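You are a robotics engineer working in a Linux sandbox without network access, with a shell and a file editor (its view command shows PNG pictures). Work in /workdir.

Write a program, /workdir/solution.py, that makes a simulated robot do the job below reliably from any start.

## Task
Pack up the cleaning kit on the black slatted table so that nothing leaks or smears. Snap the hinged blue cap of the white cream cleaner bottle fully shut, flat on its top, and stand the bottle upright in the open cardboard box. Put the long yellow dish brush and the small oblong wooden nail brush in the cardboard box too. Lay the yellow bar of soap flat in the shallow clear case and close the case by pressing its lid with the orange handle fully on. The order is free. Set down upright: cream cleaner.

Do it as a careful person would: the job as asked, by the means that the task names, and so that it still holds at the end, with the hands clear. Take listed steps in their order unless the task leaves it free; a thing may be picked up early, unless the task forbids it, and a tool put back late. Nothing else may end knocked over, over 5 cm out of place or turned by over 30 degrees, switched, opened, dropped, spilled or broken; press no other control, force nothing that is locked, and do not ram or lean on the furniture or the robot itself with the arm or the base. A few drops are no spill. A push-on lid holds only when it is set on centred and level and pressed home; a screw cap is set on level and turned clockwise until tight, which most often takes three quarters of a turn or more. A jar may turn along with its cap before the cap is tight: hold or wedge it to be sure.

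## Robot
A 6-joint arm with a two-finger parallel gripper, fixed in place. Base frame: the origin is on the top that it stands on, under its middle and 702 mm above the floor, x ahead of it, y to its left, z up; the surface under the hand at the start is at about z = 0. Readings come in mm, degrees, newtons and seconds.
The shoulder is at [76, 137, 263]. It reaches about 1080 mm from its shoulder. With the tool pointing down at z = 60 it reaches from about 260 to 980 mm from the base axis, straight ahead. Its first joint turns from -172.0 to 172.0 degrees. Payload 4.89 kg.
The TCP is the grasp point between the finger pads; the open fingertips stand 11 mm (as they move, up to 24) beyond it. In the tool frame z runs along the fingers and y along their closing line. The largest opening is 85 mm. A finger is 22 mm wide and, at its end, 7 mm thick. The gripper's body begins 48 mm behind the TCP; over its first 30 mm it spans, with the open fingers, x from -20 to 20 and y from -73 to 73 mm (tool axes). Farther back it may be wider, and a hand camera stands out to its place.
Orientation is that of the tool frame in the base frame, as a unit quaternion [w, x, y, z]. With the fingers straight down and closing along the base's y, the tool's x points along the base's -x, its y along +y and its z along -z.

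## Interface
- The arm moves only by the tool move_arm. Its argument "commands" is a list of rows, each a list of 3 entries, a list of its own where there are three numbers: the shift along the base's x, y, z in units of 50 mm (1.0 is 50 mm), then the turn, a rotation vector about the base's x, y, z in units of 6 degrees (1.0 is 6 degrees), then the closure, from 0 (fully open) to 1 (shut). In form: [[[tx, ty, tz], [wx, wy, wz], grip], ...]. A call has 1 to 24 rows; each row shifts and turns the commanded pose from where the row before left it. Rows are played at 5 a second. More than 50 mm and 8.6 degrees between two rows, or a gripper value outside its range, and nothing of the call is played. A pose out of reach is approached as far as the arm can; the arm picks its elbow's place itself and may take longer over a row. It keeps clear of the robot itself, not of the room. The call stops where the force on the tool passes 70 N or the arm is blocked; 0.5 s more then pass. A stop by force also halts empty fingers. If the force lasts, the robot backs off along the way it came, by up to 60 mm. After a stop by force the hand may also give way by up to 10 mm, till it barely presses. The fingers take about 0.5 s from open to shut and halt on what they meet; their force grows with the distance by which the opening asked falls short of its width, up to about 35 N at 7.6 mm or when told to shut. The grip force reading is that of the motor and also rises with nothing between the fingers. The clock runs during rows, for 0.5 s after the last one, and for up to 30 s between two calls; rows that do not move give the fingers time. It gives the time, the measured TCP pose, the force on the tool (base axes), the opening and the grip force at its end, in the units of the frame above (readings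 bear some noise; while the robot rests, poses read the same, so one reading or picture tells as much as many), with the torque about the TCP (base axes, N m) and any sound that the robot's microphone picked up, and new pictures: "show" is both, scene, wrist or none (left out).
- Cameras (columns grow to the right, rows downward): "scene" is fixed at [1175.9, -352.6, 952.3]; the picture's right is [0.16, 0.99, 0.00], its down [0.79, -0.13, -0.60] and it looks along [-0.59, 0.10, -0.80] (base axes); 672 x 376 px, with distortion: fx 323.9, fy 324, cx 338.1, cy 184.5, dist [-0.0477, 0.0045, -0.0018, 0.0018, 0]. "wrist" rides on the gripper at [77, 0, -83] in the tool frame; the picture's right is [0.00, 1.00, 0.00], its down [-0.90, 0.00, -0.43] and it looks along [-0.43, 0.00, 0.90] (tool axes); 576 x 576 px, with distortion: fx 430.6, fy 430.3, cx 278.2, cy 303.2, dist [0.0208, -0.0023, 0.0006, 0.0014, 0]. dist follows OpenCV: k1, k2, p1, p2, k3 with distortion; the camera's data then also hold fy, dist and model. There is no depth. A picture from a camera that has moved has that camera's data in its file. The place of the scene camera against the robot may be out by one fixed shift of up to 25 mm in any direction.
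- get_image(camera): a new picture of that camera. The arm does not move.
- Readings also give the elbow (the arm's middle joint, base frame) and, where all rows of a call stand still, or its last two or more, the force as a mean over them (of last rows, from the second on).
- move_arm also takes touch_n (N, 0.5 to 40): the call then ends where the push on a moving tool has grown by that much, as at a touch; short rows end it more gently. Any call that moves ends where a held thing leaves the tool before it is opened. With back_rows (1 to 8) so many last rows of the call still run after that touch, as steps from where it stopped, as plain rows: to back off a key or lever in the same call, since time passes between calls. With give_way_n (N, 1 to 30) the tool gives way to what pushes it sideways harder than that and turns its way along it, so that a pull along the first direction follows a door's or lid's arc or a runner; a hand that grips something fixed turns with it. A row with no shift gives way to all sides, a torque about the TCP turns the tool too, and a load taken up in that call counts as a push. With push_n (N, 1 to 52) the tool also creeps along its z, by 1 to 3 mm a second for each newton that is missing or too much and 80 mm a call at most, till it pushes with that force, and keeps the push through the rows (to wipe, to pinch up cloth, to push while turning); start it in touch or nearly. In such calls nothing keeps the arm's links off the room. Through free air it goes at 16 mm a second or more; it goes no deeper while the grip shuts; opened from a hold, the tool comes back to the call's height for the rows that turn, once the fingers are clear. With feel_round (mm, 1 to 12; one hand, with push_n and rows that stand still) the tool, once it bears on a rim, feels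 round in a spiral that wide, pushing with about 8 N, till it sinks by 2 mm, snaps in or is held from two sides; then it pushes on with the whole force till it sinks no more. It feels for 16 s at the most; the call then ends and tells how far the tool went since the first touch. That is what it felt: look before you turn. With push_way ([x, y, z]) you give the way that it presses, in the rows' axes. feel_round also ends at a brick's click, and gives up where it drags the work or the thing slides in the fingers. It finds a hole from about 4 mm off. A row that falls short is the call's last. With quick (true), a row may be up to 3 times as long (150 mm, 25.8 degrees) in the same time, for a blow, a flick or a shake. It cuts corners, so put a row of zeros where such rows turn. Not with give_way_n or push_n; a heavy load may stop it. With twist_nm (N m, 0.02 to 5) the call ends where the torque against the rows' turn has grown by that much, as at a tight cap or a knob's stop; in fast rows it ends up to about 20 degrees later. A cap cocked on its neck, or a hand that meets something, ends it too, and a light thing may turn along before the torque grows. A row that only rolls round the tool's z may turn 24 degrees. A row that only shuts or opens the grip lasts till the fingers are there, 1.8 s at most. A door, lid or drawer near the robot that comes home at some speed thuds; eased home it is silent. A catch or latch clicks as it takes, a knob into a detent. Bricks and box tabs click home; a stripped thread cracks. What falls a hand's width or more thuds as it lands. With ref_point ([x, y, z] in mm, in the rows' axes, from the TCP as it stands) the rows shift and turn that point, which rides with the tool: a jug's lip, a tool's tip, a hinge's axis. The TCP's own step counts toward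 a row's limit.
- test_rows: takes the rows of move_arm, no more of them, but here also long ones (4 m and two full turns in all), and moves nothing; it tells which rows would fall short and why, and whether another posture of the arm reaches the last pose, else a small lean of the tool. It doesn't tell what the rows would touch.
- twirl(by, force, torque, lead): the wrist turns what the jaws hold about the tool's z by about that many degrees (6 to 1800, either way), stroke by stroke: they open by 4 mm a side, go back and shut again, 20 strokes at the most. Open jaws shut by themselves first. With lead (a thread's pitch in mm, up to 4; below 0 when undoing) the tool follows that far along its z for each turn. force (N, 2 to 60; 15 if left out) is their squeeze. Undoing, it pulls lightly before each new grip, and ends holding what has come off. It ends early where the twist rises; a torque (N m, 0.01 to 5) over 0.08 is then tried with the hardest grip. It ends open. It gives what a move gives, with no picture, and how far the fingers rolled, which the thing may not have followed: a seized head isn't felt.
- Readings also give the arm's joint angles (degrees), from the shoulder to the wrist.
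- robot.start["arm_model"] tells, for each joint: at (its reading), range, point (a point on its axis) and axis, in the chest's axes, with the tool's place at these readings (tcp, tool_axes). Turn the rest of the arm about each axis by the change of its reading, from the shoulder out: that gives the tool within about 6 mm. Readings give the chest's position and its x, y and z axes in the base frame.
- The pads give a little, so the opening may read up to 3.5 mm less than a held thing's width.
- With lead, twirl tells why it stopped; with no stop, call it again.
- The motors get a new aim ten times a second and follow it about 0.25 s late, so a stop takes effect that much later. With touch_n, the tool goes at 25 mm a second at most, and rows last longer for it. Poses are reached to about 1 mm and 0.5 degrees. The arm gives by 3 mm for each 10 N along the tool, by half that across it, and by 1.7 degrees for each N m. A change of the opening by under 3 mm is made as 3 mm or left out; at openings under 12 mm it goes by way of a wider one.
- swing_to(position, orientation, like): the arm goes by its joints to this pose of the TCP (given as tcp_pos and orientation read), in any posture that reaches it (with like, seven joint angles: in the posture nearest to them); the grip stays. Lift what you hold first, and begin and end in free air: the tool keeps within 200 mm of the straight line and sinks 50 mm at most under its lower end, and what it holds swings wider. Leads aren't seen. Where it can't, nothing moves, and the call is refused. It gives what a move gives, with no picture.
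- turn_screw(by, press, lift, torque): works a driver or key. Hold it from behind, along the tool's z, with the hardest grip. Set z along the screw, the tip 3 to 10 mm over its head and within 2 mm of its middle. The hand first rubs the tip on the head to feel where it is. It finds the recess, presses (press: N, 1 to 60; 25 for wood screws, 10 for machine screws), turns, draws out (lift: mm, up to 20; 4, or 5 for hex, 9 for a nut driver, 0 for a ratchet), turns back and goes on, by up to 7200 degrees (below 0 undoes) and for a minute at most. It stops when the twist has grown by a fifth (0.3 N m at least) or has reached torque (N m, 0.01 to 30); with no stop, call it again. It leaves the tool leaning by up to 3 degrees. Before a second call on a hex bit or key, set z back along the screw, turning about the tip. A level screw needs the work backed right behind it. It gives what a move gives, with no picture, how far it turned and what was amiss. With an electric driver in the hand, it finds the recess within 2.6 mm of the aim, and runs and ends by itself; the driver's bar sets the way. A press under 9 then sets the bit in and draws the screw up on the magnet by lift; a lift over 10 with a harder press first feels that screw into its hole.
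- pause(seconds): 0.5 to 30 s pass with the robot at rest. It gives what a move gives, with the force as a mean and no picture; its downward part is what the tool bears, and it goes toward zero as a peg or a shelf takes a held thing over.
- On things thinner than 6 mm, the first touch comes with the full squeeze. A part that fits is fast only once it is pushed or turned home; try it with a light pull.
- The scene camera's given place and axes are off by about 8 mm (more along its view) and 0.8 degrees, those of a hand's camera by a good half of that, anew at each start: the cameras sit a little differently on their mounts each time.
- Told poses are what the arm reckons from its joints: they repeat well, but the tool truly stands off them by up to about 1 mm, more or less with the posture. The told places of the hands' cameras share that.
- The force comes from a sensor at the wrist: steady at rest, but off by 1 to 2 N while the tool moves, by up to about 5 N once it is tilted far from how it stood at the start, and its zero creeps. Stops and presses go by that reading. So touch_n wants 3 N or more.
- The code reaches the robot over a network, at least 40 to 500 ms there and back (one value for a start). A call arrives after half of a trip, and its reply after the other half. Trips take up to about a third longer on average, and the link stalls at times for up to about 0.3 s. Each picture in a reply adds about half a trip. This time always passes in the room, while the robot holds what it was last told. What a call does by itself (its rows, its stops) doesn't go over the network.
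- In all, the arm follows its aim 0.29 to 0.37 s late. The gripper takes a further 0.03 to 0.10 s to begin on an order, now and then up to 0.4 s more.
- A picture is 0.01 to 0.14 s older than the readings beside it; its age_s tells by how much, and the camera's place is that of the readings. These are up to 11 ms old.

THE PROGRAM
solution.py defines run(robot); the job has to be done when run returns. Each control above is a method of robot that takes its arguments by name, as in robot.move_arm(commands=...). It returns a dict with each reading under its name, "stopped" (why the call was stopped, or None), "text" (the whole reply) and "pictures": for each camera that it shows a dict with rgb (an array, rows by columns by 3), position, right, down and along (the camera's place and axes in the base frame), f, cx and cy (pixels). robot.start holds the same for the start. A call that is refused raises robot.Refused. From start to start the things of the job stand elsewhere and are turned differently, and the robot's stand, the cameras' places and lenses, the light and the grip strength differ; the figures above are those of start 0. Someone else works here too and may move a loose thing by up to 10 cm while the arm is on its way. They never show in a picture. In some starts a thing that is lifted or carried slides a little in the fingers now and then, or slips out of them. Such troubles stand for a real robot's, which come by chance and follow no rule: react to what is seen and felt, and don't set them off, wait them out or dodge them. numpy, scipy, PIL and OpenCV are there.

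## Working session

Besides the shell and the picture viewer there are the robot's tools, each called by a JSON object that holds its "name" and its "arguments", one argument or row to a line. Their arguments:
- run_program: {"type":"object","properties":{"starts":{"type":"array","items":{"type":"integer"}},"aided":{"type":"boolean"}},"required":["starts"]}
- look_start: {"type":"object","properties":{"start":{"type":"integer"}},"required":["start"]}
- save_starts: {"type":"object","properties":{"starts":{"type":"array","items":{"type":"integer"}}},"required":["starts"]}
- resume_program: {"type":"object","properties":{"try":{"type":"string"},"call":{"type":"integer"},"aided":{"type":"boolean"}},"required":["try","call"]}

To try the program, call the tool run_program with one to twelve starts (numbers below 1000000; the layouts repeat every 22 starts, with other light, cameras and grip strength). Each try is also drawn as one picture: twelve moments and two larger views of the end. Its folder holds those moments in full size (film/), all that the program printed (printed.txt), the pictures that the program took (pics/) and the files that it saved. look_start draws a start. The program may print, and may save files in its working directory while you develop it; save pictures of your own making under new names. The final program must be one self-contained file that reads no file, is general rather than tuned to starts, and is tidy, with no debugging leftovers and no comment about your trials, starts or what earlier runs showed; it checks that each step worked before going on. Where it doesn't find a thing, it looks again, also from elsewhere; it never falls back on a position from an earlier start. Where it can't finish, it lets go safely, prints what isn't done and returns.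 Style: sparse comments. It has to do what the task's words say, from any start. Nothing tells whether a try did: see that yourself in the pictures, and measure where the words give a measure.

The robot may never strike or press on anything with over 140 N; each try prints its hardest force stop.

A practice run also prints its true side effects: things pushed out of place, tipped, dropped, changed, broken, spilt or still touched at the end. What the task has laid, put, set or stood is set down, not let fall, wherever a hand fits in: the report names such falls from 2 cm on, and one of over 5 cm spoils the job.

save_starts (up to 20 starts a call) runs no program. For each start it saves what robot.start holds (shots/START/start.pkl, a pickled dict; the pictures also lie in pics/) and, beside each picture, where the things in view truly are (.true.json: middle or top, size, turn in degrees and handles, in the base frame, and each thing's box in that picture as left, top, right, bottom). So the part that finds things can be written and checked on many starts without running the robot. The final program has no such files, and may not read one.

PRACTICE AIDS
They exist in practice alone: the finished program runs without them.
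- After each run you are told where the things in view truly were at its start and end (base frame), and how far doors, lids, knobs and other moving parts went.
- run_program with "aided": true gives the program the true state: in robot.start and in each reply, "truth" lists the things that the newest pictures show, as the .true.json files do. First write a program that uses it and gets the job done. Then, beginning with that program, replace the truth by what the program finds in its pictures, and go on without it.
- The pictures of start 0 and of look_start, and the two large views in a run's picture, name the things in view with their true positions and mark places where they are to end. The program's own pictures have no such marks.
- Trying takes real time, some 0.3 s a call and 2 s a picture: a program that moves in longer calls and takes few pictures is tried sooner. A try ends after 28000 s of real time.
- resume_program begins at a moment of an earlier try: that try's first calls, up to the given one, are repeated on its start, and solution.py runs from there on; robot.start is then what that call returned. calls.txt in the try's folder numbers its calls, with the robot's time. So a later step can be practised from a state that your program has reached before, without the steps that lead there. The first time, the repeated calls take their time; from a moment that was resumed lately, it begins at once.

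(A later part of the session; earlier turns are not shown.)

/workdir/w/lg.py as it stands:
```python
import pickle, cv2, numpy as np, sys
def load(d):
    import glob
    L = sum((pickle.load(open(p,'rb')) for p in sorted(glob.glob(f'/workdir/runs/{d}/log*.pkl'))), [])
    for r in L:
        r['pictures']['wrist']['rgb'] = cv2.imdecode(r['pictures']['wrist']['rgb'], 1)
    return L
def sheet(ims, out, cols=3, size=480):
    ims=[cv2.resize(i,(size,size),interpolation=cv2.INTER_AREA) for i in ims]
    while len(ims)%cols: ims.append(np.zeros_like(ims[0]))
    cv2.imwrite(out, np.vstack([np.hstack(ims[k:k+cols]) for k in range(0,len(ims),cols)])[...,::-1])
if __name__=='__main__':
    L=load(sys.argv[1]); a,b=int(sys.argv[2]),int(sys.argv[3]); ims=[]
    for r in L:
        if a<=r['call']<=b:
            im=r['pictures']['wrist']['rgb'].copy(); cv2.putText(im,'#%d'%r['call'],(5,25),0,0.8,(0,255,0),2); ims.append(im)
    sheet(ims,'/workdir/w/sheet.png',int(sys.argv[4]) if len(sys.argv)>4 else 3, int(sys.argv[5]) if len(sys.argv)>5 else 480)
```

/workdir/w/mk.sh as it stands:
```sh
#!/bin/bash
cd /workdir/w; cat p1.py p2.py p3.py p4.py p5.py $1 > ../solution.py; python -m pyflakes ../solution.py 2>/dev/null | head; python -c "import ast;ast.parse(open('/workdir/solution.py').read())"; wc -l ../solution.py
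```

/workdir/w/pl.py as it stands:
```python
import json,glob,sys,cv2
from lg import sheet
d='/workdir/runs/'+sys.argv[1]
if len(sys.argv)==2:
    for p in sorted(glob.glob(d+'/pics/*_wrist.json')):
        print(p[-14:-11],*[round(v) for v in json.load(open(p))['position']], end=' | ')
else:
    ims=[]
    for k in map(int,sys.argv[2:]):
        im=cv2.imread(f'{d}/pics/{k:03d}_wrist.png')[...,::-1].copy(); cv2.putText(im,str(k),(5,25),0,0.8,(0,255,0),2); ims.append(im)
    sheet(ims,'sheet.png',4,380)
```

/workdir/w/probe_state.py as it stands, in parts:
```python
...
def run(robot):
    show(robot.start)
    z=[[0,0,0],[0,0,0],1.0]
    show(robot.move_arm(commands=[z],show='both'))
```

View /workdir/w/sheet.png

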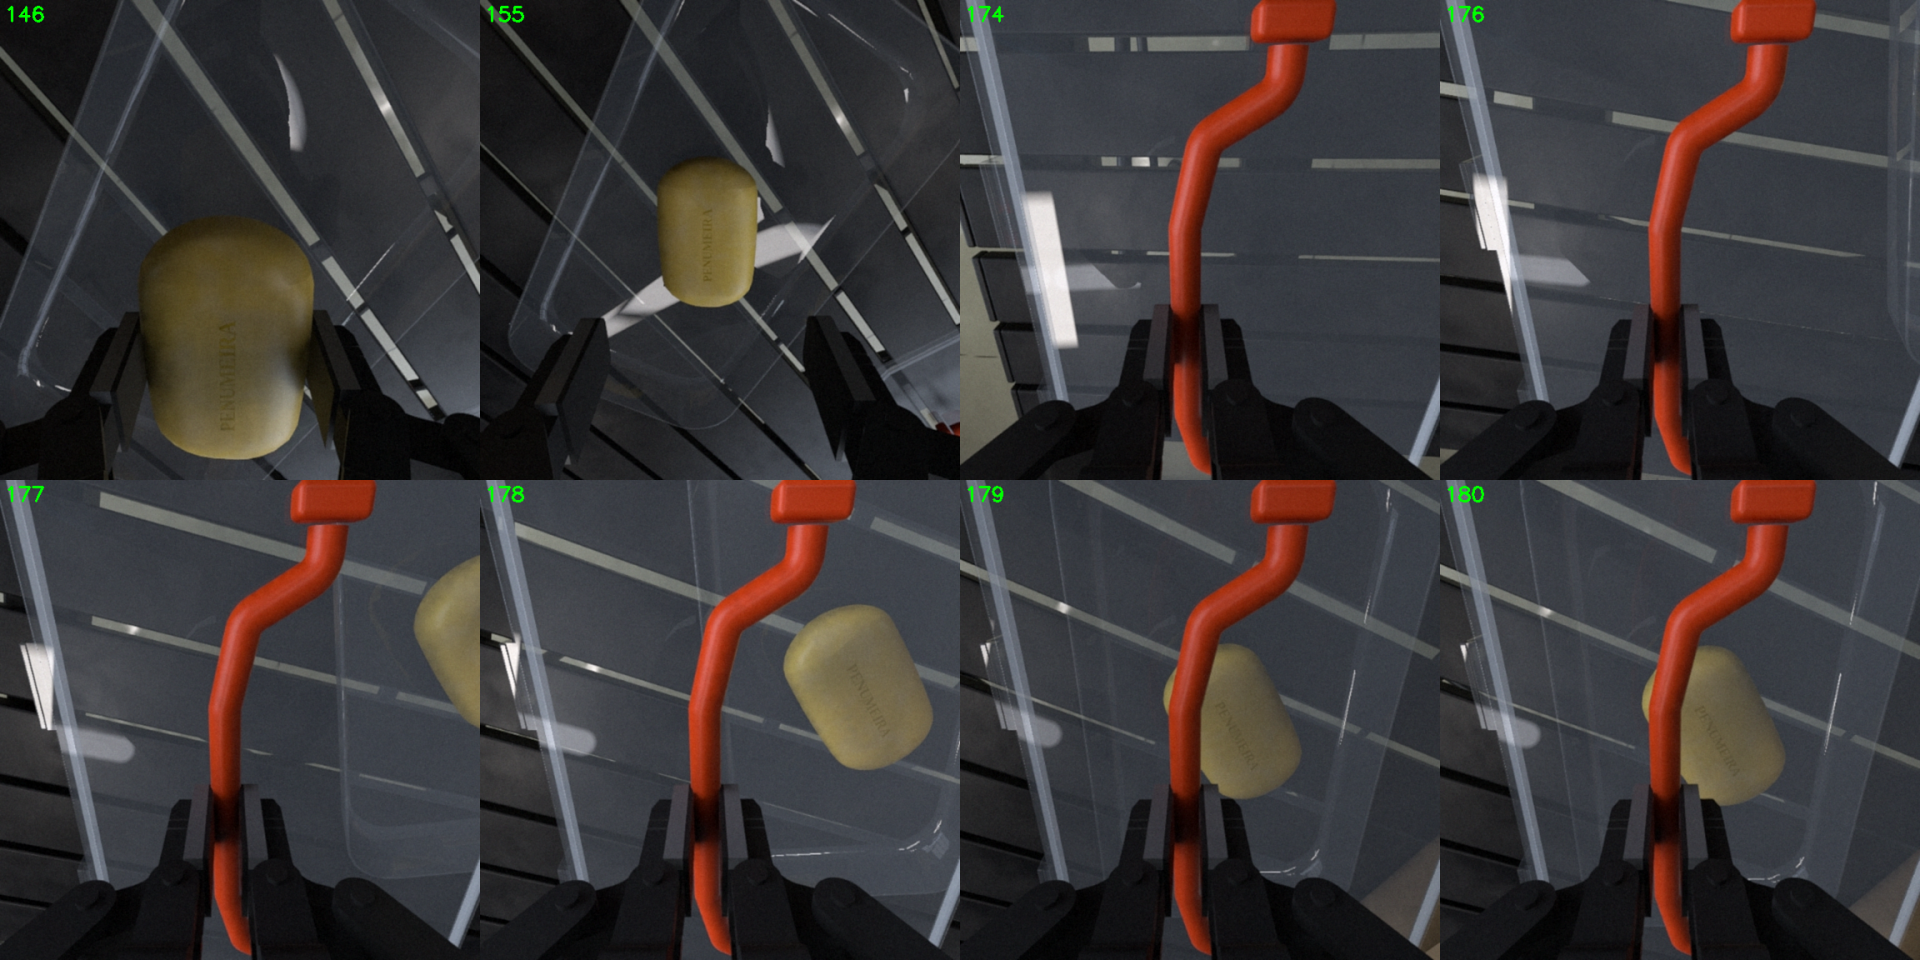

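```bash
cd /workdir && python - <<'E'
for d in ('036_start119','037_start119'):
    L=[l.split() for l in open(f'runs/{d}/calls.txt')]
    t=[0]+[float(l[1]) for l in L]
    print(d,' '.join(f'{k+1}:{t[k+1]-t[k]:.1f}' for k in range(len(L))))
E
cd w; python pl.py 036_start119; echo; cat ../runs/037_start119/dev.txt | cut -c1-170
```

```text
036_start119 1:5.5 2:4.1 3:6.3 4:1.8 5:3.2 6:4.1 7:3.8 8:4.0 9:5.1 10:5.0 11:16.7 12:2.3 13:4.0 14:4.4 15:1.2 16:5.7 17:2.9 18:1.5 19:1.4 20:1.3 21:1.5 22:1.3 23:1.4 24:2.0 25:1.7 26:2.4 27:2.0 28:2.6 29:3.3 30:4.2 31:2.3 32:4.6 33:4.6 34:1.4 35:1.3 36:1.4 37:1.1 38:2.9 39:2.2 40:1.9 41:6.1 42:1.7 43:6.0 44:3.0 45:3.1 46:1.4 47:2.0 48:1.4 49:1.6 50:1.8 51:2.8 52:1.8 53:4.4 54:6.0 55:2.2 56:3.4 57:4.5 58:1.6 59:1.2 60:2.7 61:1.5 62:2.0 63:6.0 64:4.2 65:6.0 66:3.4 67:2.7 68:1.4 69:2.9 70:1.3 71:1.6 72:1.7 73:2.8 74:2.2 75:4.7 76:3.2 77:2.1 78:5.4 79:4.6 80:1.4 81:1.4 82:1.6 83:1.2 84:2.8 85:1.7 86:2.0 87:4.3 88:6.0 89:2.0 90:3.1 91:1.3 92:2.1 93:1.4 94:1.5 95:1.8 96:2.2 97:1.7 98:4.2 99:3.8 100:1.7 101:4.4 102:4.6 103:1.4 104:1.6 105:1.4 106:1.2 107:2.6 108:2.3 109:2.0 110:4.9 111:2.7 112:3.0 113:1.4 114:1.4 115:2.0 116:1.6 117:1.8 118:2.2 119:9.2 120:3.4 121:2.5 122:6.3 123:1.4 124:4.5 125:1.8 126:1.9 127:5.9 128:2.0 129:4.6 130:1.4 131:1.3 132:1.2 133:3.2 134:1.6 135:1.7 136:2.0 137:2.1 138:2.2 139:2.5 140:2.2 141:2.3 142:2.2 143:2.4 144:1.6 145:2.7 146:1.4 147:1.4 148:1.3 149:5.4 150:1.1 151:1.9 152:1.4 153:1.4 154:1.3 155:1.4 156:1.4 157:1.3 158:1.4 159:1.0 160:2.0 161:4.1 162:1.6 163:1.8 164:2.1 165:2.2 166:4.2 167:2.4 168:2.4 169:4.4 170:1.2 171:2.0 172:3.3 173:2.4 174:1.9 175:2.7 176:1.9 177:1.7 178:1.5 179:1.4 180:1.4 181:1.4 182:1.3 183:1.2
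037_start119 1:5.4 2:3.9 3:4.6 4:3.2 5:4.1 6:3.6 7:4.0 8:5.1 9:5.0 10:16.0 11:2.4 12:3.9 13:4.5 14:1.1 15:5.8 16:3.0 17:1.6 18:1.3 19:1.3 20:1.4 21:1.3 22:1.4 23:2.0 24:1.9 25:2.5 26:2.0 27:2.6 28:3.5 29:4.3 30:2.4 31:4.5 32:4.7 33:1.4 34:1.3 35:1.4 36:1.2 37:2.9 38:2.2 39:2.0 40:5.8 41:1.8 42:6.1 43:3.0 44:2.9 45:2.0 46:2.0 47:1.4 48:1.5 49:1.8 50:2.8 51:1.8 52:4.5 53:6.0 54:2.2 55:3.5 56:4.7 57:1.4 58:1.4 59:1.2 60:2.8 61:1.7 62:1.9 63:6.0 64:4.2 65:6.0 66:3.5 67:3.0 68:1.4 69:2.0 70:1.4 71:1.6 72:1.7 73:2.8 74:2.1 75:4.6 76:3.3 77:2.1 78:5.3 79:4.6 80:1.4 81:1.4 82:1.4 83:1.2 84:2.8 85:1.8 86:2.0 87:4.3 88:6.0 89:1.9 90:3.0 91:1.3 92:2.0 93:1.4 94:1.3 95:1.8 96:2.2 97:1.8 98:4.2 99:3.7 100:1.7 101:4.4 102:4.6 103:1.4 104:1.4 105:1.4 106:1.3 107:1.8 108:1.6 109:1.5 110:1.4 111:1.4 112:1.3 113:1.4 114:3.6 115:3.3 116:4.0 117:2.4 118:1.8 119:3.1 120:4.7 121:1.4 122:1.4 123:1.5 124:1.2 125:2.8 126:1.8 127:2.0 128:3.6 129:2.7 130:2.8 131:1.4 132:1.4 133:1.9 134:1.6 135:1.8 136:2.2 137:10.0 138:3.4 139:2.8 140:6.3 141:1.4 142:4.7 143:1.9 144:1.8 145:5.7 146:2.1 147:4.6 148:1.3 149:1.3 150:3.2 151:1.4 152:1.6 153:1.9 154:2.0 155:2.3 156:2.4 157:2.3 158:2.3 159:2.3 160:2.3 161:1.7 162:2.7 163:1.4 164:1.4 165:1.4 166:5.2 167:1.1 168:2.0 169:1.3 170:1.5 171:1.3 172:1.4 173:1.3 174:1.4 175:1.3 176:1.4 177:1.4 178:2.0 179:2.0 180:1.5 181:1.8 182:2.2 183:2.0 184:3.8 185:2.2 186:3.2 187:4.5 188:1.1 189:2.0 190:3.4 191:2.4 192:2.1 193:2.6 194:2.2 195:1.6 196:1.5 197:1.5 198:1.4 199:1.4 200:1.3 201:1.2
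000 425 -170 568 | 001 224 -357 589 | 003 607 -539 594 | 006 645 -280 580 | 007 655 -46 599 | 009 502 -33 598 | 010 508 -243 511 | 012 448 -132 470 | 013 320 25 424 | 015 475 -216 470 | 017 601 -26 445 | 020 511 20 388 | 023 512 20 327 | 041 597 -27 447 | 042 809 -152 500 | 044 451 -374 414 | 047 391 -328 206 | 053 393 -327 124 | 060 781 -180 300 | 071 782 -180 277 | 074 806 -150 500 | 075 180 -375 410 | 078 194 -291 209 | 082 193 -291 128 | 088 735 -85 309 | 099 734 -86 277 | 101 808 -150 499 | 102 600 -26 447 | 105 528 -58 386 | 111 528 -58 305 | 115 689 -183 458 | 126 689 -184 393 | 128 676 -332 364 | 129 444 -204 405 | 132 388 -153 204 | 137 388 -154 124 | 142 604 -313 161 | 151 604 -312 210 | 154 677 -331 364 | 155 677 -329 404 | 157 682 -332 363 | 158 572 -649 343 | 163 500 -607 214 | 167 500 -608 132 | 173 499 -609 198 | 174 530 -559 198 | 175 553 -505 198 | 176 572 -454 198 | 177 588 -402 198 | 178 598 -350 198 | 179 606 -297 197 | 181 604 -298 190 | 187 605 -298 147 | 202 606 -298 240 | 204 760 -160 446 | 207 743 -89 408 | 209 742 -89 348 | 214 760 -161 447 | 
#9 t39 take_stock [-1.4  1.7  2.8 -0.1 -0.3 -0.1] box 0.87 bottle 0.93 lid 0.86 soap 0.92 dish brush 0.86 nail brush 0.84 case 0.88
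#10 t55 search bottle (598.6 -28.8 0.0 y21.1 p-0 r-0 sw111 s0.89) err[0.6 0.2 0. ] 
#12 t61 still_there bottle True d=[ 0.6 -0.5] dyaw 0.1 s0.94 err[0.6 0.2 0. ]
#14 t67 still_there bottle True d=[ 1.1 -0.7] dyaw 0.5 s0.92 err[0.6 0.2 0. ]
      #21 ['heard: click']  [603.9 -27.8 239.1] open 0.0
#24 t88 press snapped True z 239.1
#27 t95 search bottle (599.2 -28.5 0.0 y21.7 p-0 r-0 sw0 s0.92) err[1.2 0.5 0. ] 
#27 t95 shut_cap DONE height 8.0 T[598.0, -29.0, 103.0] y111.0 t0 cap-0.0
#28 t98 search box (806.3 -153.8 0.0 y135.2 p-0 r-0 sw0 s0.95) err[0.3 5.2 0. ] 
#29 t103 search nail brush (450.6 -377.3 0.0 y-40.1 p0 r0 sw0 s0.97) err[ 0.6 -0.3  0. ] 
#31 t110 still_there nail brush True d=[-0.2  0.4] dyaw -0.1 s0.99 err[ 0.6 -0.3  0. ]
#36 t120 still_there nail brush True d=[-1.1  0.4] dyaw -0.2 s0.83 err[ 0.6 -0.3  0. ]
#38 t125 grasp nail brush open 35.7 pose [ 451.6 -377.5   27.4  -39.9   -0.1    0.4] local [ 0.9  0.5 27.4]
#41 t134 target_moved no
#41 t134 bring [ 847.3 -223.9   35.1  -22.1   -0.   -11.6] held err[-0.6  0.3  0.4] T[846.0, -226.0, 209.0] y158.0 t12
#44 t146 lower 0.6
      moved nail brush [846.0, -226.0, 26.0] -> [846.0, -225.0, 23.0] 158.0 157.0 t 1 tcp [ 847.4 -223.8   35.9]
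#50 t158 still_there nail brush True d=[0.1 5.3] dyaw -1.0 s0.99 err[-1.  -3.2  0. ]
#50 t158 pack nail brush DONE T[846.0, -226.0, 23.0] y157.0 t0
#52 t164 search box (806.2 -154.2 0.0 y135.2 p-0 r-0 sw0 s0.91) err[0.2 4.8 0. ] 
#53 t170 search dish brush (182.1 -376.9 0.0 y82.2 p0 r0 sw0 s0.90) err[ 1.1 -0.9  0. ] 
#55 t176 still_there dish brush True d=[ 0.6 -0.7] dyaw 0.1 s0.99 err[ 1.1 -0.9  0. ]
#59 t184 still_there dish brush True d=[ 0.6 -0.7] dyaw 0.2 s0.98 err[ 1.1 -0.9  0. ]
#61 t189 grasp dish brush open 18.5 pose [ 183.6 -367.1   31.6  -97.5    0.3   -0. ] local [ 9.9 -0.2 31.6]
#64 t201 target_moved no
#64 t201 bring [ 821.9 -124.3   39.7  -44.4    0.2   24. ] held err[1.6 1.1 0.4] T[830.0, -129.0, 222.0] y135.0 t24
#67 t214 lower 1.6
      moved dish brush [830.0, -129.0, 31.0] -> [831.0, -129.0, 26.0] 135.0 137.0 t 4 tcp [ 821.5 -125.3   42.9]
#73 t224 still_there dish brush True d=[1.  7.5] dyaw 1.7 s0.99 err[6.8 6.8 0. ]
#73 t224 pack dish brush DONE T[831.0, -129.0, 26.0] y137.0 t4
#75 t231 search box (806.3 -154.0 0.0 y135.2 p-0 r-0 sw0 s0.95) err[0.3 5.  0. ] 
#76 t234 search bottle (598.7 -28.7 0.0 y22.3 p-0 r-0 sw0 s0.92) err[0.7 0.3 0. ] 
#78 t242 still_there bottle True d=[0.4 0.3] dyaw 0.7 s0.97 err[0.7 0.3 0. ]
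#83 t252 still_there bottle True d=[-0.3  0.5] dyaw 1.1 s0.94 err[0.7 0.3 0. ]
#85 t256 grasp bottle open 39.5 pose [598.3 -28.6 209.3  22.4  -0.1   0.3] local [ -0.4   0.3 209.3]
#87 t263 target_moved no
#87 t263 bring [ 755.  -154.   215.3   15.2   -0.1    0.3] held err[1.3 0.3 0.8] T[755.0, -155.0, 268.0] y103.0 t0 cap0.3
#90 t274 lower 0.2
#96 t284 still_there bottle True d=[-1.4  1.4] dyaw 0.6 s0.95 err[2.4 0.8 0. ]
#96 t284 pack bottle DONE T[753.0, -155.0, 109.0] y104.0 t0 cap0.0
#98 t290 search case (679.3 -330.9 0.0 y136.6 p0 r0 sw0 s0.95) err[0.3 1.1 0. ] 
#99 t293 search soap (448.2 -202.0 0.0 y141.0 p0 r0 sw0 s0.96) err[0.2 1.  0. ] 
#101 t300 still_there soap True d=[-0.7  0.4] dyaw -0.6 s1.00 err[0.2 1.  0. ]
      moved bar of soap [448.0, -203.0, 15.0] -> [465.0, -256.0, 15.0] -39.0 -40.0 t 0 tcp [ 447.8 -201.9   40.8]
#106 t310 still_there soap False d=[-47.4  31.2] dyaw -2.0 s0.95 err[-16.8  54.    0. ]
  !! #106 grasp ['soap'] the soap is not where it was
  !! #106 pick ['soap'] the soap is not where it was
  !! #106 pack ['soap'] the soap is not where it was
#115 t327 search case (679.4 -331.2 0.0 y136.5 p0 r0 sw0 s0.97) err[0.4 0.8 0. ] 
#116 t331 search soap (465.9 -256.1 0.0 y139.2 p0 r0 sw0 s0.96) err[ 0.9 -0.1  0. ] 
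#117 t333 search soap (465.5 -255.7 0.0 y-40.7 p0 r0 sw0 s0.95) err[0.5 0.3 0. ] 
#119 t338 still_there soap True d=[ 0.3 -0.2] dyaw 0.0 s0.99 err[0.5 0.3 0. ]
#124 t348 still_there soap True d=[ 0.3 -0.4] dyaw 0.1 s0.94 err[0.5 0.3 0. ]
#126 t353 grasp soap open 53.9 pose [ 465.6 -255.8   27.8  -40.9    0.     0. ] local [ 0.2 -0.  27.8]
#128 t359 target_moved no
#128 t359 bring [ 679.6 -331.3   31.8  -13.6    0.     0. ] held err[-0.   0.9  0.8] T[679.0, -332.0, 65.0] y-13.0 t1
#130 t364 lower 0.0
#136 t374 still_there soap True d=[0.1 0.3] dyaw 0.6 s1.00 err[1.1 0.8 0. ]
#136 t374 pack soap DONE T[679.0, -332.0, 19.0] y-13.0 t0
#138 t388 search case (679.3 -331.4 0.0 y136.6 p0 r0 sw0 s0.98) err[0.3 0.6 0. ] 
#139 t391 search soap (679.8 -330.9 4.0 y-12.3 p0 r0 sw0 s0.98) err[0.8 1.1 0. ] 
#141 t398 search case (679.3 -331.3 0.0 y136.6 p0 r0 sw0 s0.91) err[0.3 0.7 0. ] 
#142 t403 search lid (568.0 -648.9 14.0 y-44.9 p-0 r-4 sw0 s0.96) err[2.6 1.8 0. ] 
#146 t414 still_there lid True d=[-0.1 -0. ] dyaw 0.1 s0.97 err[2.6 1.8 0. ]
#149 t422 still_there lid True d=[-0.3  0. ] dyaw -0.0 s0.98 err[2.6 1.8 0. ]
#152 t428 grasp lid open 10.1 pose [ 550.7 -666.3   35.9  -44.5    0.1   -3.7] local [  0.1 -26.   20.1]
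#161 t447 target_moved no 0.87
#161 t447 bring [ 661.5 -350.3   63.1  -43.     0.     0.3] held err[2.4 1.7 0.1] T[677.0, -333.0, 81.0] y-43.0 t0 piv[679.0, -332.0, 88.0] h0.4
   held lid (678.8 -331.4 43.8 y-43.0 p-1 r5 sw0 s0.98) off [-0.2  0.4] tcp z 63.9 T[677.0, -334.0, 36.0] y-43.0 t0 piv[678.0, -332.0, 44.0] h0.6
      #176 ['heard: snap']  [ 661.6 -351.1   61.2] open 10.1
#179 t479 press snapped True z 61.5
#179 t479 seat_lid True aim [ 679.3 -331.3] T[677.0, -333.0, 35.0] y-43.0 t0 piv[678.0, -332.0, 42.0] h0.3 case T[678.0, -332.0, 17.0] y-44.0 t0
#182 t484 still_there lid True d=[-0.3  0. ] dyaw 0.4 s0.98 err[ 2.   1.5 -0.7]
#182 t484 close_case DONE T[677.0, -333.0, 35.0] y-43.0 t0 piv[678.0, -332.0, 42.0] h0.4
#184 t490 search bottle (753.0 -153.7 6.0 y15.0 p-0 r-0 sw0 s0.92) err[0.  1.3 0. ] 
#186 t496 still_there bottle True d=[ 0.1 -0.7] dyaw -0.9 s0.88 err[0.  1.3 0. ]
#188 t501 still_there bottle True d=[-0.6 -2. ] dyaw 4.0 s0.86 err[0.  1.3 0. ]
#193 t514 search bottle (753.4 -153.6 6.0 y14.4 p-0 r-0 sw0 s0.92) err[0.4 1.4 0. ] 
#193 t514 shut_cap DONE height 7.9 T[753.0, -155.0, 109.0] y104.0 t0 cap-0.0
cpu 42 pictures 62
```

```bash
cd /workdir && sed -e 's/^    show(robot.start)/    print(robot.start["text"][:600]); show(robot.start)/' w/probe_state.py > solution.py && cat solution.py
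```

```text
def show(r):
    T={t['name']:t for t in r.get('truth') or []}
    print([round(v,1) for v in r['tcp_pos']], r['wrist_force'], r['opening'], r['stopped'], [l for l in r['text'].split('\n') if l.startswith('heard')],
      [(n[:14],T[n].get('centre'),T[n].get('yaw'),T[n].get('tilt'),T[n].get('pivot'),T[n].get('now')) for n in ('clear case','clear case lid','case handle','bar of soap') if n in T])
def run(robot):
    print(robot.start["text"][:600]); show(robot.start)
    z=[[0,0,0],[0,0,0],1.0]
    show(robot.move_arm(commands=[z],show='both'))
```

{"name": "resume_program", "arguments": {
  "try": "036_start119",
  "call": 159,
  "aided": true
}}

```text
start 119: the program ran to its end; ended at 441 s after 1 calls; force stops 1, the hardest at 70 N; side effects: clear case lid is still touched; clear case handle is still touched; picture: runs/040_start119/film.png
truly, at the start (base frame, mm): cream cleaner flip lid middle [570.0, -40.0, 224.0], turned to 110.0 degrees (shut 0.0, open 150.0); cream cleaner middle [598.0, -29.0, 103.0], turned 111.0 degrees; carton top [806.0, -155.0, 6.0], turned -45.0 degrees; dish brush middle [181.0, -376.0, 20.0], turned 82.0 degrees; dispatch carton middle [806.0, -159.0, 65.0], turned -45.0 degrees; nail brush middle [450.0, -377.0, 17.0], turned 140.0 degrees; bar of soap middle [448.0, -203.0, 15.0], turned -39.0 degrees; clear case top [679.0, -332.0, 4.0], turned -43.0 degrees; clear case middle [679.0, -332.0, 17.0], turned -43.0 degrees
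truly, at the end (base frame, mm): cream cleaner flip lid middle [761.0, -164.0, 216.0], turned to -0.0 degrees (shut 0.0, open 150.0); cream cleaner middle [761.0, -164.0, 109.0], turned 103.0 degrees; carton top [806.0, -155.0, 6.0], turned -45.0 degrees; dish brush middle [823.0, -120.0, 26.0], turned 138.0 degrees; dispatch carton middle [806.0, -159.0, 65.0], turned -45.0 degrees; nail brush middle [845.0, -227.0, 23.0], turned 157.0 degrees; bar of soap middle [680.0, -331.0, 19.0], turned -14.0 degrees; clear case top [680.0, -333.0, 4.0], turned -44.0 degrees; clear case middle [680.0, -333.0, 17.0], turned -44.0 degrees; case handle middle [667.0, -346.0, 42.0], turned to 0.2 degrees (shut 0.0, open 180.0); clear case lid middle [678.0, -334.0, 35.0], turned -44.0 degrees; utensil crock middle [1047.0, -311.0, 80.0], turned -45.0 degrees
truly, parts that move: cream cleaner flip lid turns from 0 (shut) to 150 (open) degrees: 110 at the start, -0 to 110 on the way, -0 at the end; case handle turns from 0 (shut) to 180 (open) degrees: -0 at the start, -0 to 0.6 on the way, 0.2 at the end
time_s: 439.7
tcp_pos: [661.9, -350.8, 61.4]
orientation: [-0.001, 0.371, 0.928, 0.0]
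wrist_force: [-1.5, 1.7, 3.0]
ft_torque: [-0.1, -0.09, 0.09]
opening: 10.1
grasp_force: 40.7
joint angles: [-41.3, 44.0, 0.0, 88.5, 132.4, 90.1, 2.3]
elbow: [286.9, -189.9, 569.0]
joints allow a turn about the tool's z of: [170.0, -170.0]
chest position: [-0.0, 0.0, 263.0]
chest axes: [[1.0, 0.0, 0.0001], [0.0, 1.0, -0.0001], [-0.0001, 0.0001, 1.0]]
heard: snap
stops so far: 1, the hardest at 70 N
stopped in row 1: the force on the tool passed its limit at 70 N (the readings are from after the stop); the comm
[661.9, -350.8, 61.4] [-1.5, 1.7, 3.0] 10.1 stopped in row 1: the force on the tool passed its limit at 70 N (the readings are from after the stop); the commanded pose is now the measured one ['heard: snap'] [('clear case', [679.0, -333.0, 17.0], -44.0, 0, None, None), ('clear case lid', [678.0, -334.0, 35.0], -44.0, 0, None, None), ('case handle', [667.0, -346.0, 42.0], None, None, [679.0, -333.0, 42.0], 0.2), ('bar of soap', [680.0, -331.0, 19.0], -14.0, 0, None, None)]
[661.9, -350.8, 61.4] [-0.8, 1.0, 1.0] 10.1 None [] [('clear case', [679.0, -333.0, 17.0], -44.0, 0, None, None), ('clear case lid', [678.0, -334.0, 35.0], -44.0, 0, None, None), ('case handle', [667.0, -346.0, 42.0], None, None, [679.0, -333.0, 42.0], 0.2), ('bar of soap', [680.0, -331.0, 19.0], -14.0, 0, None, None)]
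```

{"name": "resume_program", "arguments": {
  "try": "036_start119",
  "call": 158,
  "aided": true
}}

```text
start 119: the program ran to its end; ended at 440 s after 1 calls; force stops 1, the hardest at 70 N; side effects: clear case lid is still touched; clear case handle is still touched; picture: runs/041_start119/film.png
truly, at the start (base frame, mm): cream cleaner flip lid middle [570.0, -40.0, 224.0], turned to 110.0 degrees (shut 0.0, open 150.0); cream cleaner middle [598.0, -29.0, 103.0], turned 111.0 degrees; carton top [806.0, -155.0, 6.0], turned -45.0 degrees; dish brush middle [181.0, -376.0, 20.0], turned 82.0 degrees; dispatch carton middle [806.0, -159.0, 65.0], turned -45.0 degrees; nail brush middle [450.0, -377.0, 17.0], turned 140.0 degrees; bar of soap middle [448.0, -203.0, 15.0], turned -39.0 degrees; clear case top [679.0, -332.0, 4.0], turned -43.0 degrees; clear case middle [679.0, -332.0, 17.0], turned -43.0 degrees
truly, at the end (base frame, mm): cream cleaner flip lid middle [761.0, -164.0, 216.0], turned to -0.0 degrees (shut 0.0, open 150.0); cream cleaner middle [761.0, -164.0, 109.0], turned 103.0 degrees; carton top [806.0, -155.0, 6.0], turned -45.0 degrees; dish brush middle [823.0, -120.0, 26.0], turned 138.0 degrees; dispatch carton middle [806.0, -159.0, 65.0], turned -45.0 degrees; nail brush middle [845.0, -227.0, 23.0], turned 157.0 degrees; bar of soap middle [680.0, -331.0, 19.0], turned -14.0 degrees; clear case top [679.0, -333.0, 4.0], turned -44.0 degrees; clear case middle [679.0, -333.0, 17.0], turned -44.0 degrees; case handle middle [667.0, -346.0, 42.0], turned to 0.2 degrees (shut 0.0, open 180.0); clear case lid middle [678.0, -334.0, 35.0], turned -44.0 degrees; utensil crock middle [1047.0,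 -311.0, 80.0], turned -45.0 degrees
truly, parts that move: cream cleaner flip lid turns from 0 (shut) to 150 (open) degrees: 110 at the start, -0 to 110 on the way, -0 at the end; case handle turns from 0 (shut) to 180 (open) degrees: -0 at the start, -0 to 0.6 on the way, 0.2 at the end
time_s: 438.7
tcp_pos: [662.0, -351.0, 62.2]
orientation: [-0.001, 0.371, 0.929, 0.001]
wrist_force: [-5.3, 5.1, 26.2]
ft_torque: [0.06, 0.02, 0.15]
opening: 10.1
grasp_force: 40.7
joint angles: [-41.4, 44.0, 0.0, 88.5, 132.3, 89.9, 2.1]
elbow: [285.9, -189.9, 569.0]
joints allow a turn about the tool's z of: [170.0, -170.0]
chest position: [-0.1, 0.1, 263.0]
chest axes: [[1.0, 0.0, 0.0006], [0.0, 1.0, -0.0003], [-0.0006, 0.0003, 1.0]]
[662.0, -351.0, 62.2] [-5.3, 5.1, 26.2] 10.1 None [] [('clear case', [679.0, -332.0, 17.0], -43.0, 0, None, None), ('clear case lid', [678.0, -334.0, 36.0], -44.0, 0, None, None), ('case handle', [668.0, -346.0, 43.0], None, None, [680.0, -333.0, 43.0], -0.0), ('bar of soap', [680.0, -331.0, 19.0], -14.0, 0, None, None)]
[661.8, -350.8, 61.3] [-1.5, 1.7, 3.0] 10.1 stopped in row 1: the force on the tool passed its limit at 70 N (the readings are from after the stop); the commanded pose is now the measured one ['heard: snap'] [('clear case', [679.0, -333.0, 17.0], -44.0, 0, None, None), ('clear case lid', [678.0, -334.0, 35.0], -44.0, 0, None, None), ('case handle', [667.0, -346.0, 42.0], None, None, [679.0, -333.0, 42.0], 0.2), ('bar of soap', [680.0, -331.0, 19.0], -14.0, 0, None, None)]
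```

```bash
cd /workdir/w && ./mk.sh && md5sum ../solution.py
```

```text
1689 ../solution.py
e0d75bc29e7dad1bfdf4f8bc5c9ca3c8  ../solution.py
```

View /workdir/runs/036_start115/film.png

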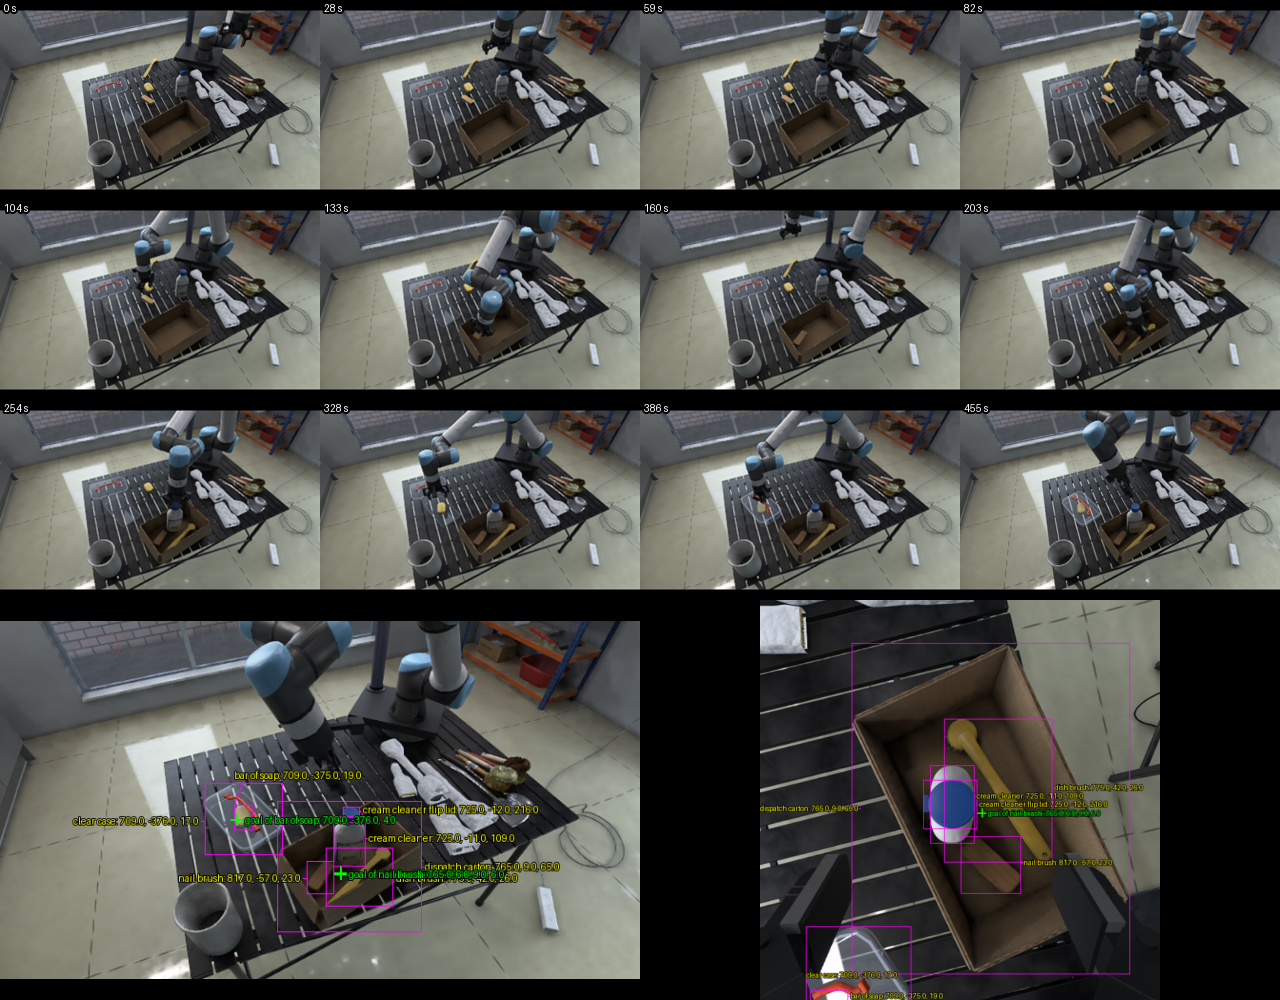

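View /workdir/runs/036_start120/film.png

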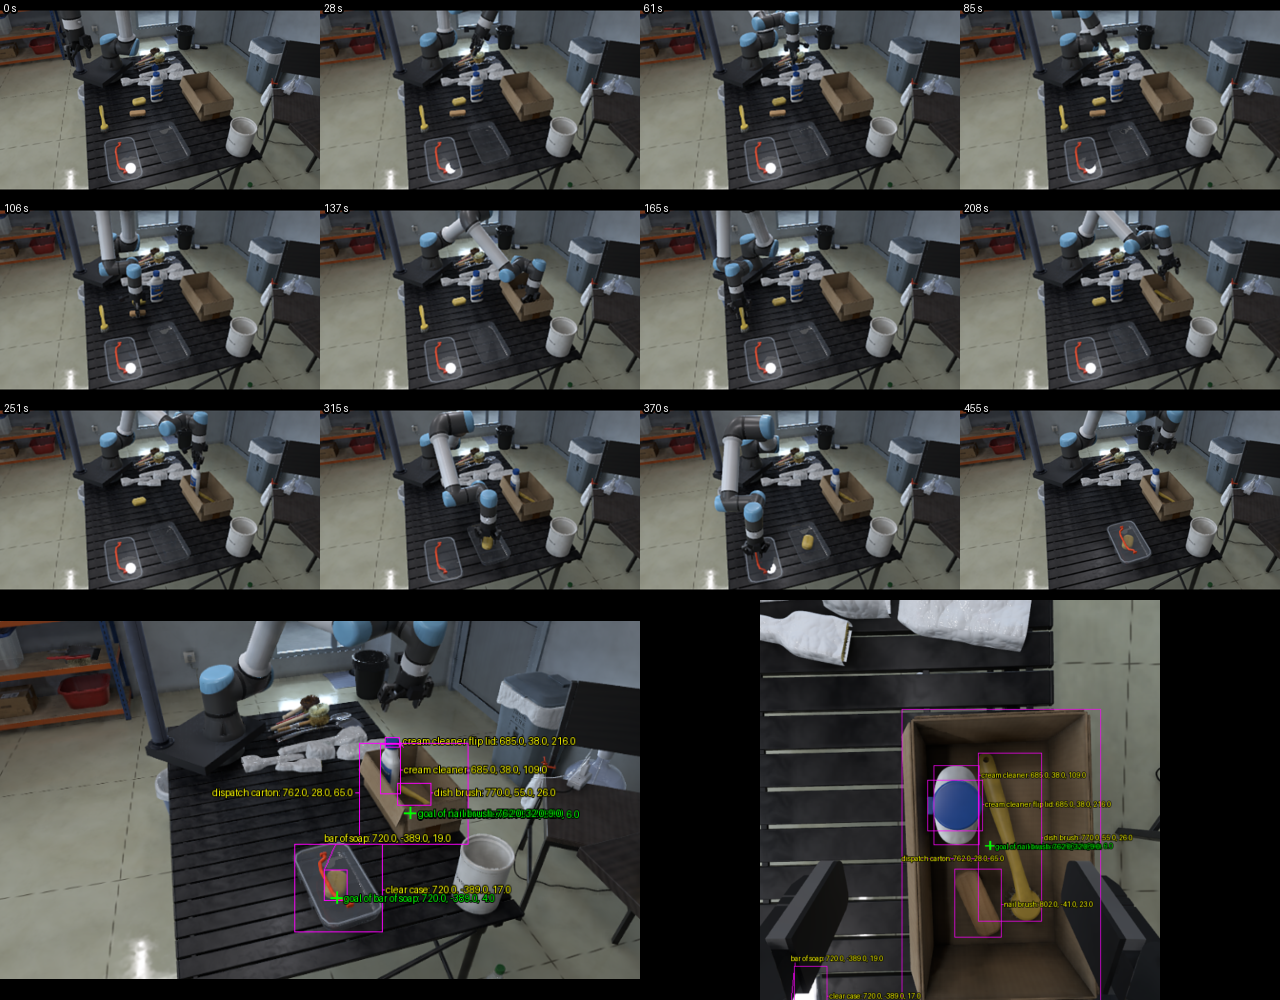

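View /workdir/runs/036_start116/film.png

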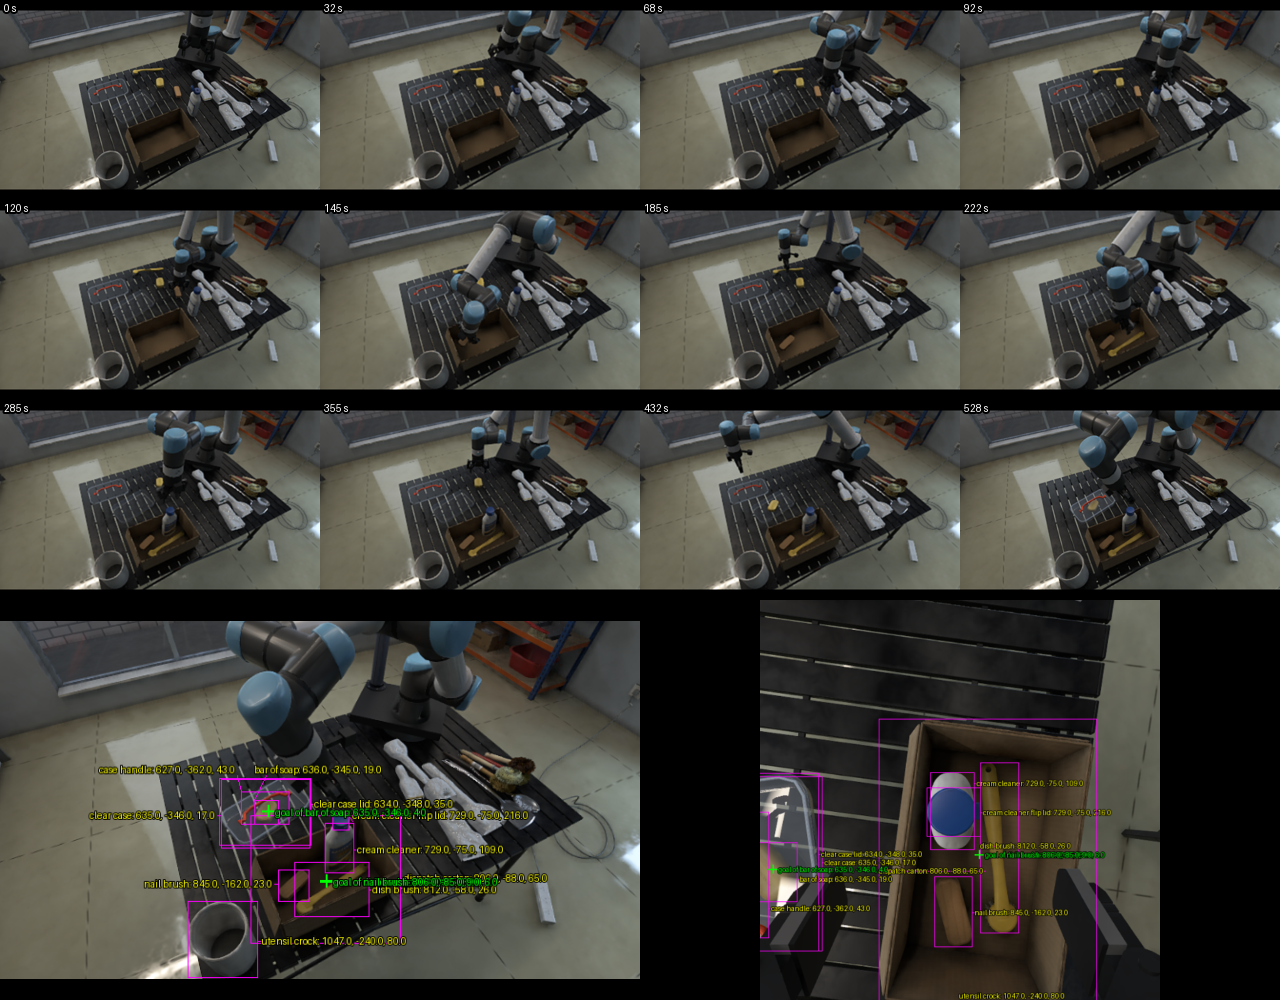

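```bash
cd /workdir && for d in 035_start103 035_start104 035_start110 036_start115 036_start120; do python - $d <<'E'
import sys
d=sys.argv[1]
L=[l.split() for l in open(f'runs/{d}/calls.txt')]
t=[0]+[float(l[1]) for l in L]
print(d,' '.join(f'{k+1}:{t[k+1]-t[k]:.1f}' for k in range(len(L)-27,len(L))))
E
done
cat > solution.py <<'E'
def run(robot):
    r=robot.get_image(camera='wrist')
    T={t['name']:t for t in r.get('truth') or []}
    print(robot.start['tcp_pos'], robot.start['opening'], [(n,T[n].get('centre'),T[n].get('yaw'),T[n].get('tilt')) for n in ('clear case','clear case lid') if n in T])
E
```

```text
035_start103 158:1.2 159:1.1 160:1.1 161:1.8 162:1.7 163:1.4 164:1.5 165:1.9 166:1.7 167:3.4 168:2.1 169:2.9 170:4.1 171:1.0 172:1.4 173:3.1 174:2.2 175:1.7 176:2.4 177:1.6 178:1.4 179:1.3 180:1.1 181:1.2 182:1.1 183:1.2 184:0.9
035_start104 164:1.2 165:1.1 166:1.2 167:1.7 168:1.6 169:1.4 170:1.5 171:2.0 172:1.6 173:3.4 174:2.1 175:2.4 176:4.1 177:1.0 178:1.5 179:3.3 180:2.2 181:1.7 182:2.4 183:1.7 184:1.3 185:1.4 186:1.1 187:1.2 188:1.2 189:1.1 190:0.9
035_start110 174:1.3 175:1.2 176:1.3 177:1.8 178:1.9 179:1.4 180:1.7 181:2.0 182:2.3 183:3.9 184:2.3 185:2.4 186:4.3 187:1.0 188:1.7 189:3.4 190:2.2 191:2.1 192:3.1 193:1.7 194:1.5 195:1.4 196:1.3 197:1.3 198:1.2 199:1.3 200:1.0
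036_start115 159:1.1 160:1.2 161:1.2 162:1.8 163:2.1 164:1.3 165:1.6 166:2.0 167:1.8 168:3.4 169:2.1 170:3.6 171:4.1 172:1.0 173:1.5 174:3.3 175:2.2 176:1.6 177:2.5 178:1.7 179:1.4 180:1.5 181:1.2 182:1.2 183:1.2 184:1.2 185:0.9
036_start120 158:1.2 159:1.2 160:1.1 161:1.8 162:2.0 163:1.3 164:1.6 165:2.0 166:1.7 167:4.1 168:1.9 169:2.2 170:4.2 171:0.9 172:1.5 173:3.4 174:2.2 175:1.5 176:2.5 177:1.7 178:1.4 179:1.3 180:1.2 181:1.2 182:1.2 183:1.1 184:1.0
```

{"name": "resume_program", "arguments": {
  "try": "035_start103",
  "call": 166,
  "aided": true
}}

```text
start 103: the program ran to its end; ended at 410 s after 1 calls; force stops 0; side effects: none; picture: runs/042_start103/film.png
truly, at the start (base frame, mm): cream cleaner flip lid middle [441.0, 42.0, 224.0], turned to 110.0 degrees (shut 0.0, open 150.0); cream cleaner middle [436.0, 12.0, 103.0], turned -9.0 degrees; carton top [758.0, 20.0, 6.0], turned -44.0 degrees; dish brush middle [225.0, -250.0, 20.0], turned 176.0 degrees; dispatch carton middle [758.0, 16.0, 65.0], turned -44.0 degrees; nail brush middle [336.0, -418.0, 17.0], turned -78.0 degrees; bar of soap middle [390.0, -136.0, 15.0], turned 157.0 degrees; clear case top [688.0, -301.0, 4.0], turned 126.0 degrees; clear case middle [688.0, -301.0, 17.0], turned 126.0 degrees
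truly, at the end (base frame, mm): cream cleaner flip lid middle [689.0, 36.0, 216.0], turned to -0.0 degrees (shut 0.0, open 150.0); cream cleaner middle [690.0, 36.0, 109.0], turned -18.0 degrees; dispatch carton middle [758.0, 16.0, 65.0], turned -44.0 degrees; bar of soap middle [688.0, -302.0, 19.0], turned 156.0 degrees; clear case top [688.0, -301.0, 4.0], turned 126.0 degrees; clear case middle [688.0, -301.0, 17.0], turned 126.0 degrees; case handle middle [674.0, -312.0, 43.0], turned to 0.5 degrees (shut 0.0, open 180.0); clear case lid middle [686.0, -302.0, 35.0], turned -54.0 degrees; utensil crock middle [1047.0, -170.0, 80.0], turned -45.0 degrees
truly, parts that move: cream cleaner flip lid turns from 0 (shut) to 150 (open) degrees: 110 at the start, -0 to 110 on the way, -0 at the end; case handle turns from 0 (shut) to 180 (open) degrees: -0 at the start, -0 to 0.8 on the way, 0.5 at the end
[666.6, -315.8, 156.3] 85.0 [('clear case', [688.0, -301.0, 17.0], 126.0, 0), ('clear case lid', [686.0, -302.0, 35.0], -54.0, 0)]
```

{"name": "resume_program", "arguments": {
  "try": "035_start104",
  "call": 172,
  "aided": true
}}

```text
start 104: the program ran to its end; ended at 426 s after 1 calls; force stops 0; side effects: none; picture: runs/043_start104/film.png
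truly, at the start (base frame, mm): cream cleaner flip lid middle [510.0, -103.0, 224.0], turned to 110.0 degrees (shut 0.0, open 150.0); cream cleaner middle [520.0, -132.0, 103.0], turned 18.0 degrees; dish brush middle [408.0, -416.0, 20.0], turned -62.0 degrees; dispatch carton middle [773.0, 32.0, 65.0], turned 129.0 degrees; nail brush middle [292.0, -496.0, 17.0], turned -144.0 degrees; bar of soap middle [403.0, -247.0, 15.0], turned -45.0 degrees; clear case top [671.0, -297.0, 4.0], turned -56.0 degrees; clear case middle [671.0, -297.0, 17.0], turned -56.0 degrees
truly, at the end (base frame, mm): cream cleaner flip lid middle [698.0, 45.0, 216.0], turned to 0.0 degrees (shut 0.0, open 150.0); cream cleaner middle [698.0, 46.0, 109.0], turned -46.0 degrees; dish brush middle [785.0, 52.0, 26.0], turned -38.0 degrees; dispatch carton middle [773.0, 32.0, 65.0], turned 129.0 degrees; bar of soap middle [671.0, -298.0, 19.0], turned -26.0 degrees; clear case top [671.0, -297.0, 4.0], turned -57.0 degrees; clear case middle [671.0, -297.0, 17.0], turned -57.0 degrees; case handle middle [657.0, -308.0, 43.0], turned to 0.4 degrees (shut 0.0, open 180.0); clear case lid middle [670.0, -299.0, 35.0], turned -56.0 degrees; utensil crock middle [1082.0, -275.0, 80.0], turned -45.0 degrees
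truly, parts that move: cream cleaner flip lid turns from 0 (shut) to 150 (open) degrees: 110 at the start, 0 to 110 on the way, 0 at the end; case handle turns from 0 (shut) to 180 (open) degrees: -0 at the start, -0 to 0.5 on the way, 0.4 at the end
[649.8, -311.4, 156.2] 84.8 [('clear case', [671.0, -297.0, 17.0], -57.0, 0), ('clear case lid', [670.0, -299.0, 35.0], -56.0, 0)]
```

{"name": "resume_program", "arguments": {
  "try": "035_start110",
  "call": 182,
  "aided": true
}}

```text
start 110: the program ran to its end; ended at 478 s after 1 calls; force stops 0; side effects: none; picture: runs/044_start110/film.png
truly, at the start (base frame, mm): cream cleaner flip lid middle [532.0, 24.0, 224.0], turned to 110.0 degrees (shut 0.0, open 150.0); cream cleaner middle [549.0, 49.0, 103.0], turned 145.0 degrees; carton top [820.0, -50.0, 6.0], turned 125.0 degrees; dish brush middle [187.0, -303.0, 20.0], turned 16.0 degrees; dispatch carton middle [821.0, -47.0, 65.0], turned 125.0 degrees; nail brush middle [522.0, -141.0, 17.0], turned -102.0 degrees; bar of soap middle [438.0, -217.0, 15.0], turned 94.0 degrees; clear case top [652.0, -345.0, 4.0], turned 140.0 degrees; clear case middle [652.0, -345.0, 17.0], turned 140.0 degrees
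truly, at the end (base frame, mm): dispatch carton middle [821.0, -47.0, 65.0], turned 125.0 degrees; nail brush middle [866.0, -80.0, 23.0], turned -31.0 degrees; bar of soap middle [651.0, -344.0, 19.0], turned 110.0 degrees; clear case top [652.0, -345.0, 4.0], turned 140.0 degrees; clear case middle [652.0, -345.0, 17.0], turned 140.0 degrees; case handle middle [641.0, -359.0, 43.0], turned to 0.6 degrees (shut 0.0, open 180.0); clear case lid middle [651.0, -346.0, 35.0], turned -40.0 degrees; utensil crock middle [1047.0, -240.0, 80.0], turned -45.0 degrees
truly, parts that move: cream cleaner flip lid turns from 0 (shut) to 150 (open) degrees: 110 at the start, -0 to 110 on the way, 0 at the end; case handle turns from 0 (shut) to 180 (open) degrees: -0 at the start, -0 to 0.7 on the way, 0.6 at the end
[635.4, -364.6, 156.7] 84.8 [('clear case', [652.0, -345.0, 17.0], 140.0, 0), ('clear case lid', [651.0, -346.0, 35.0], -40.0, 0)]
```

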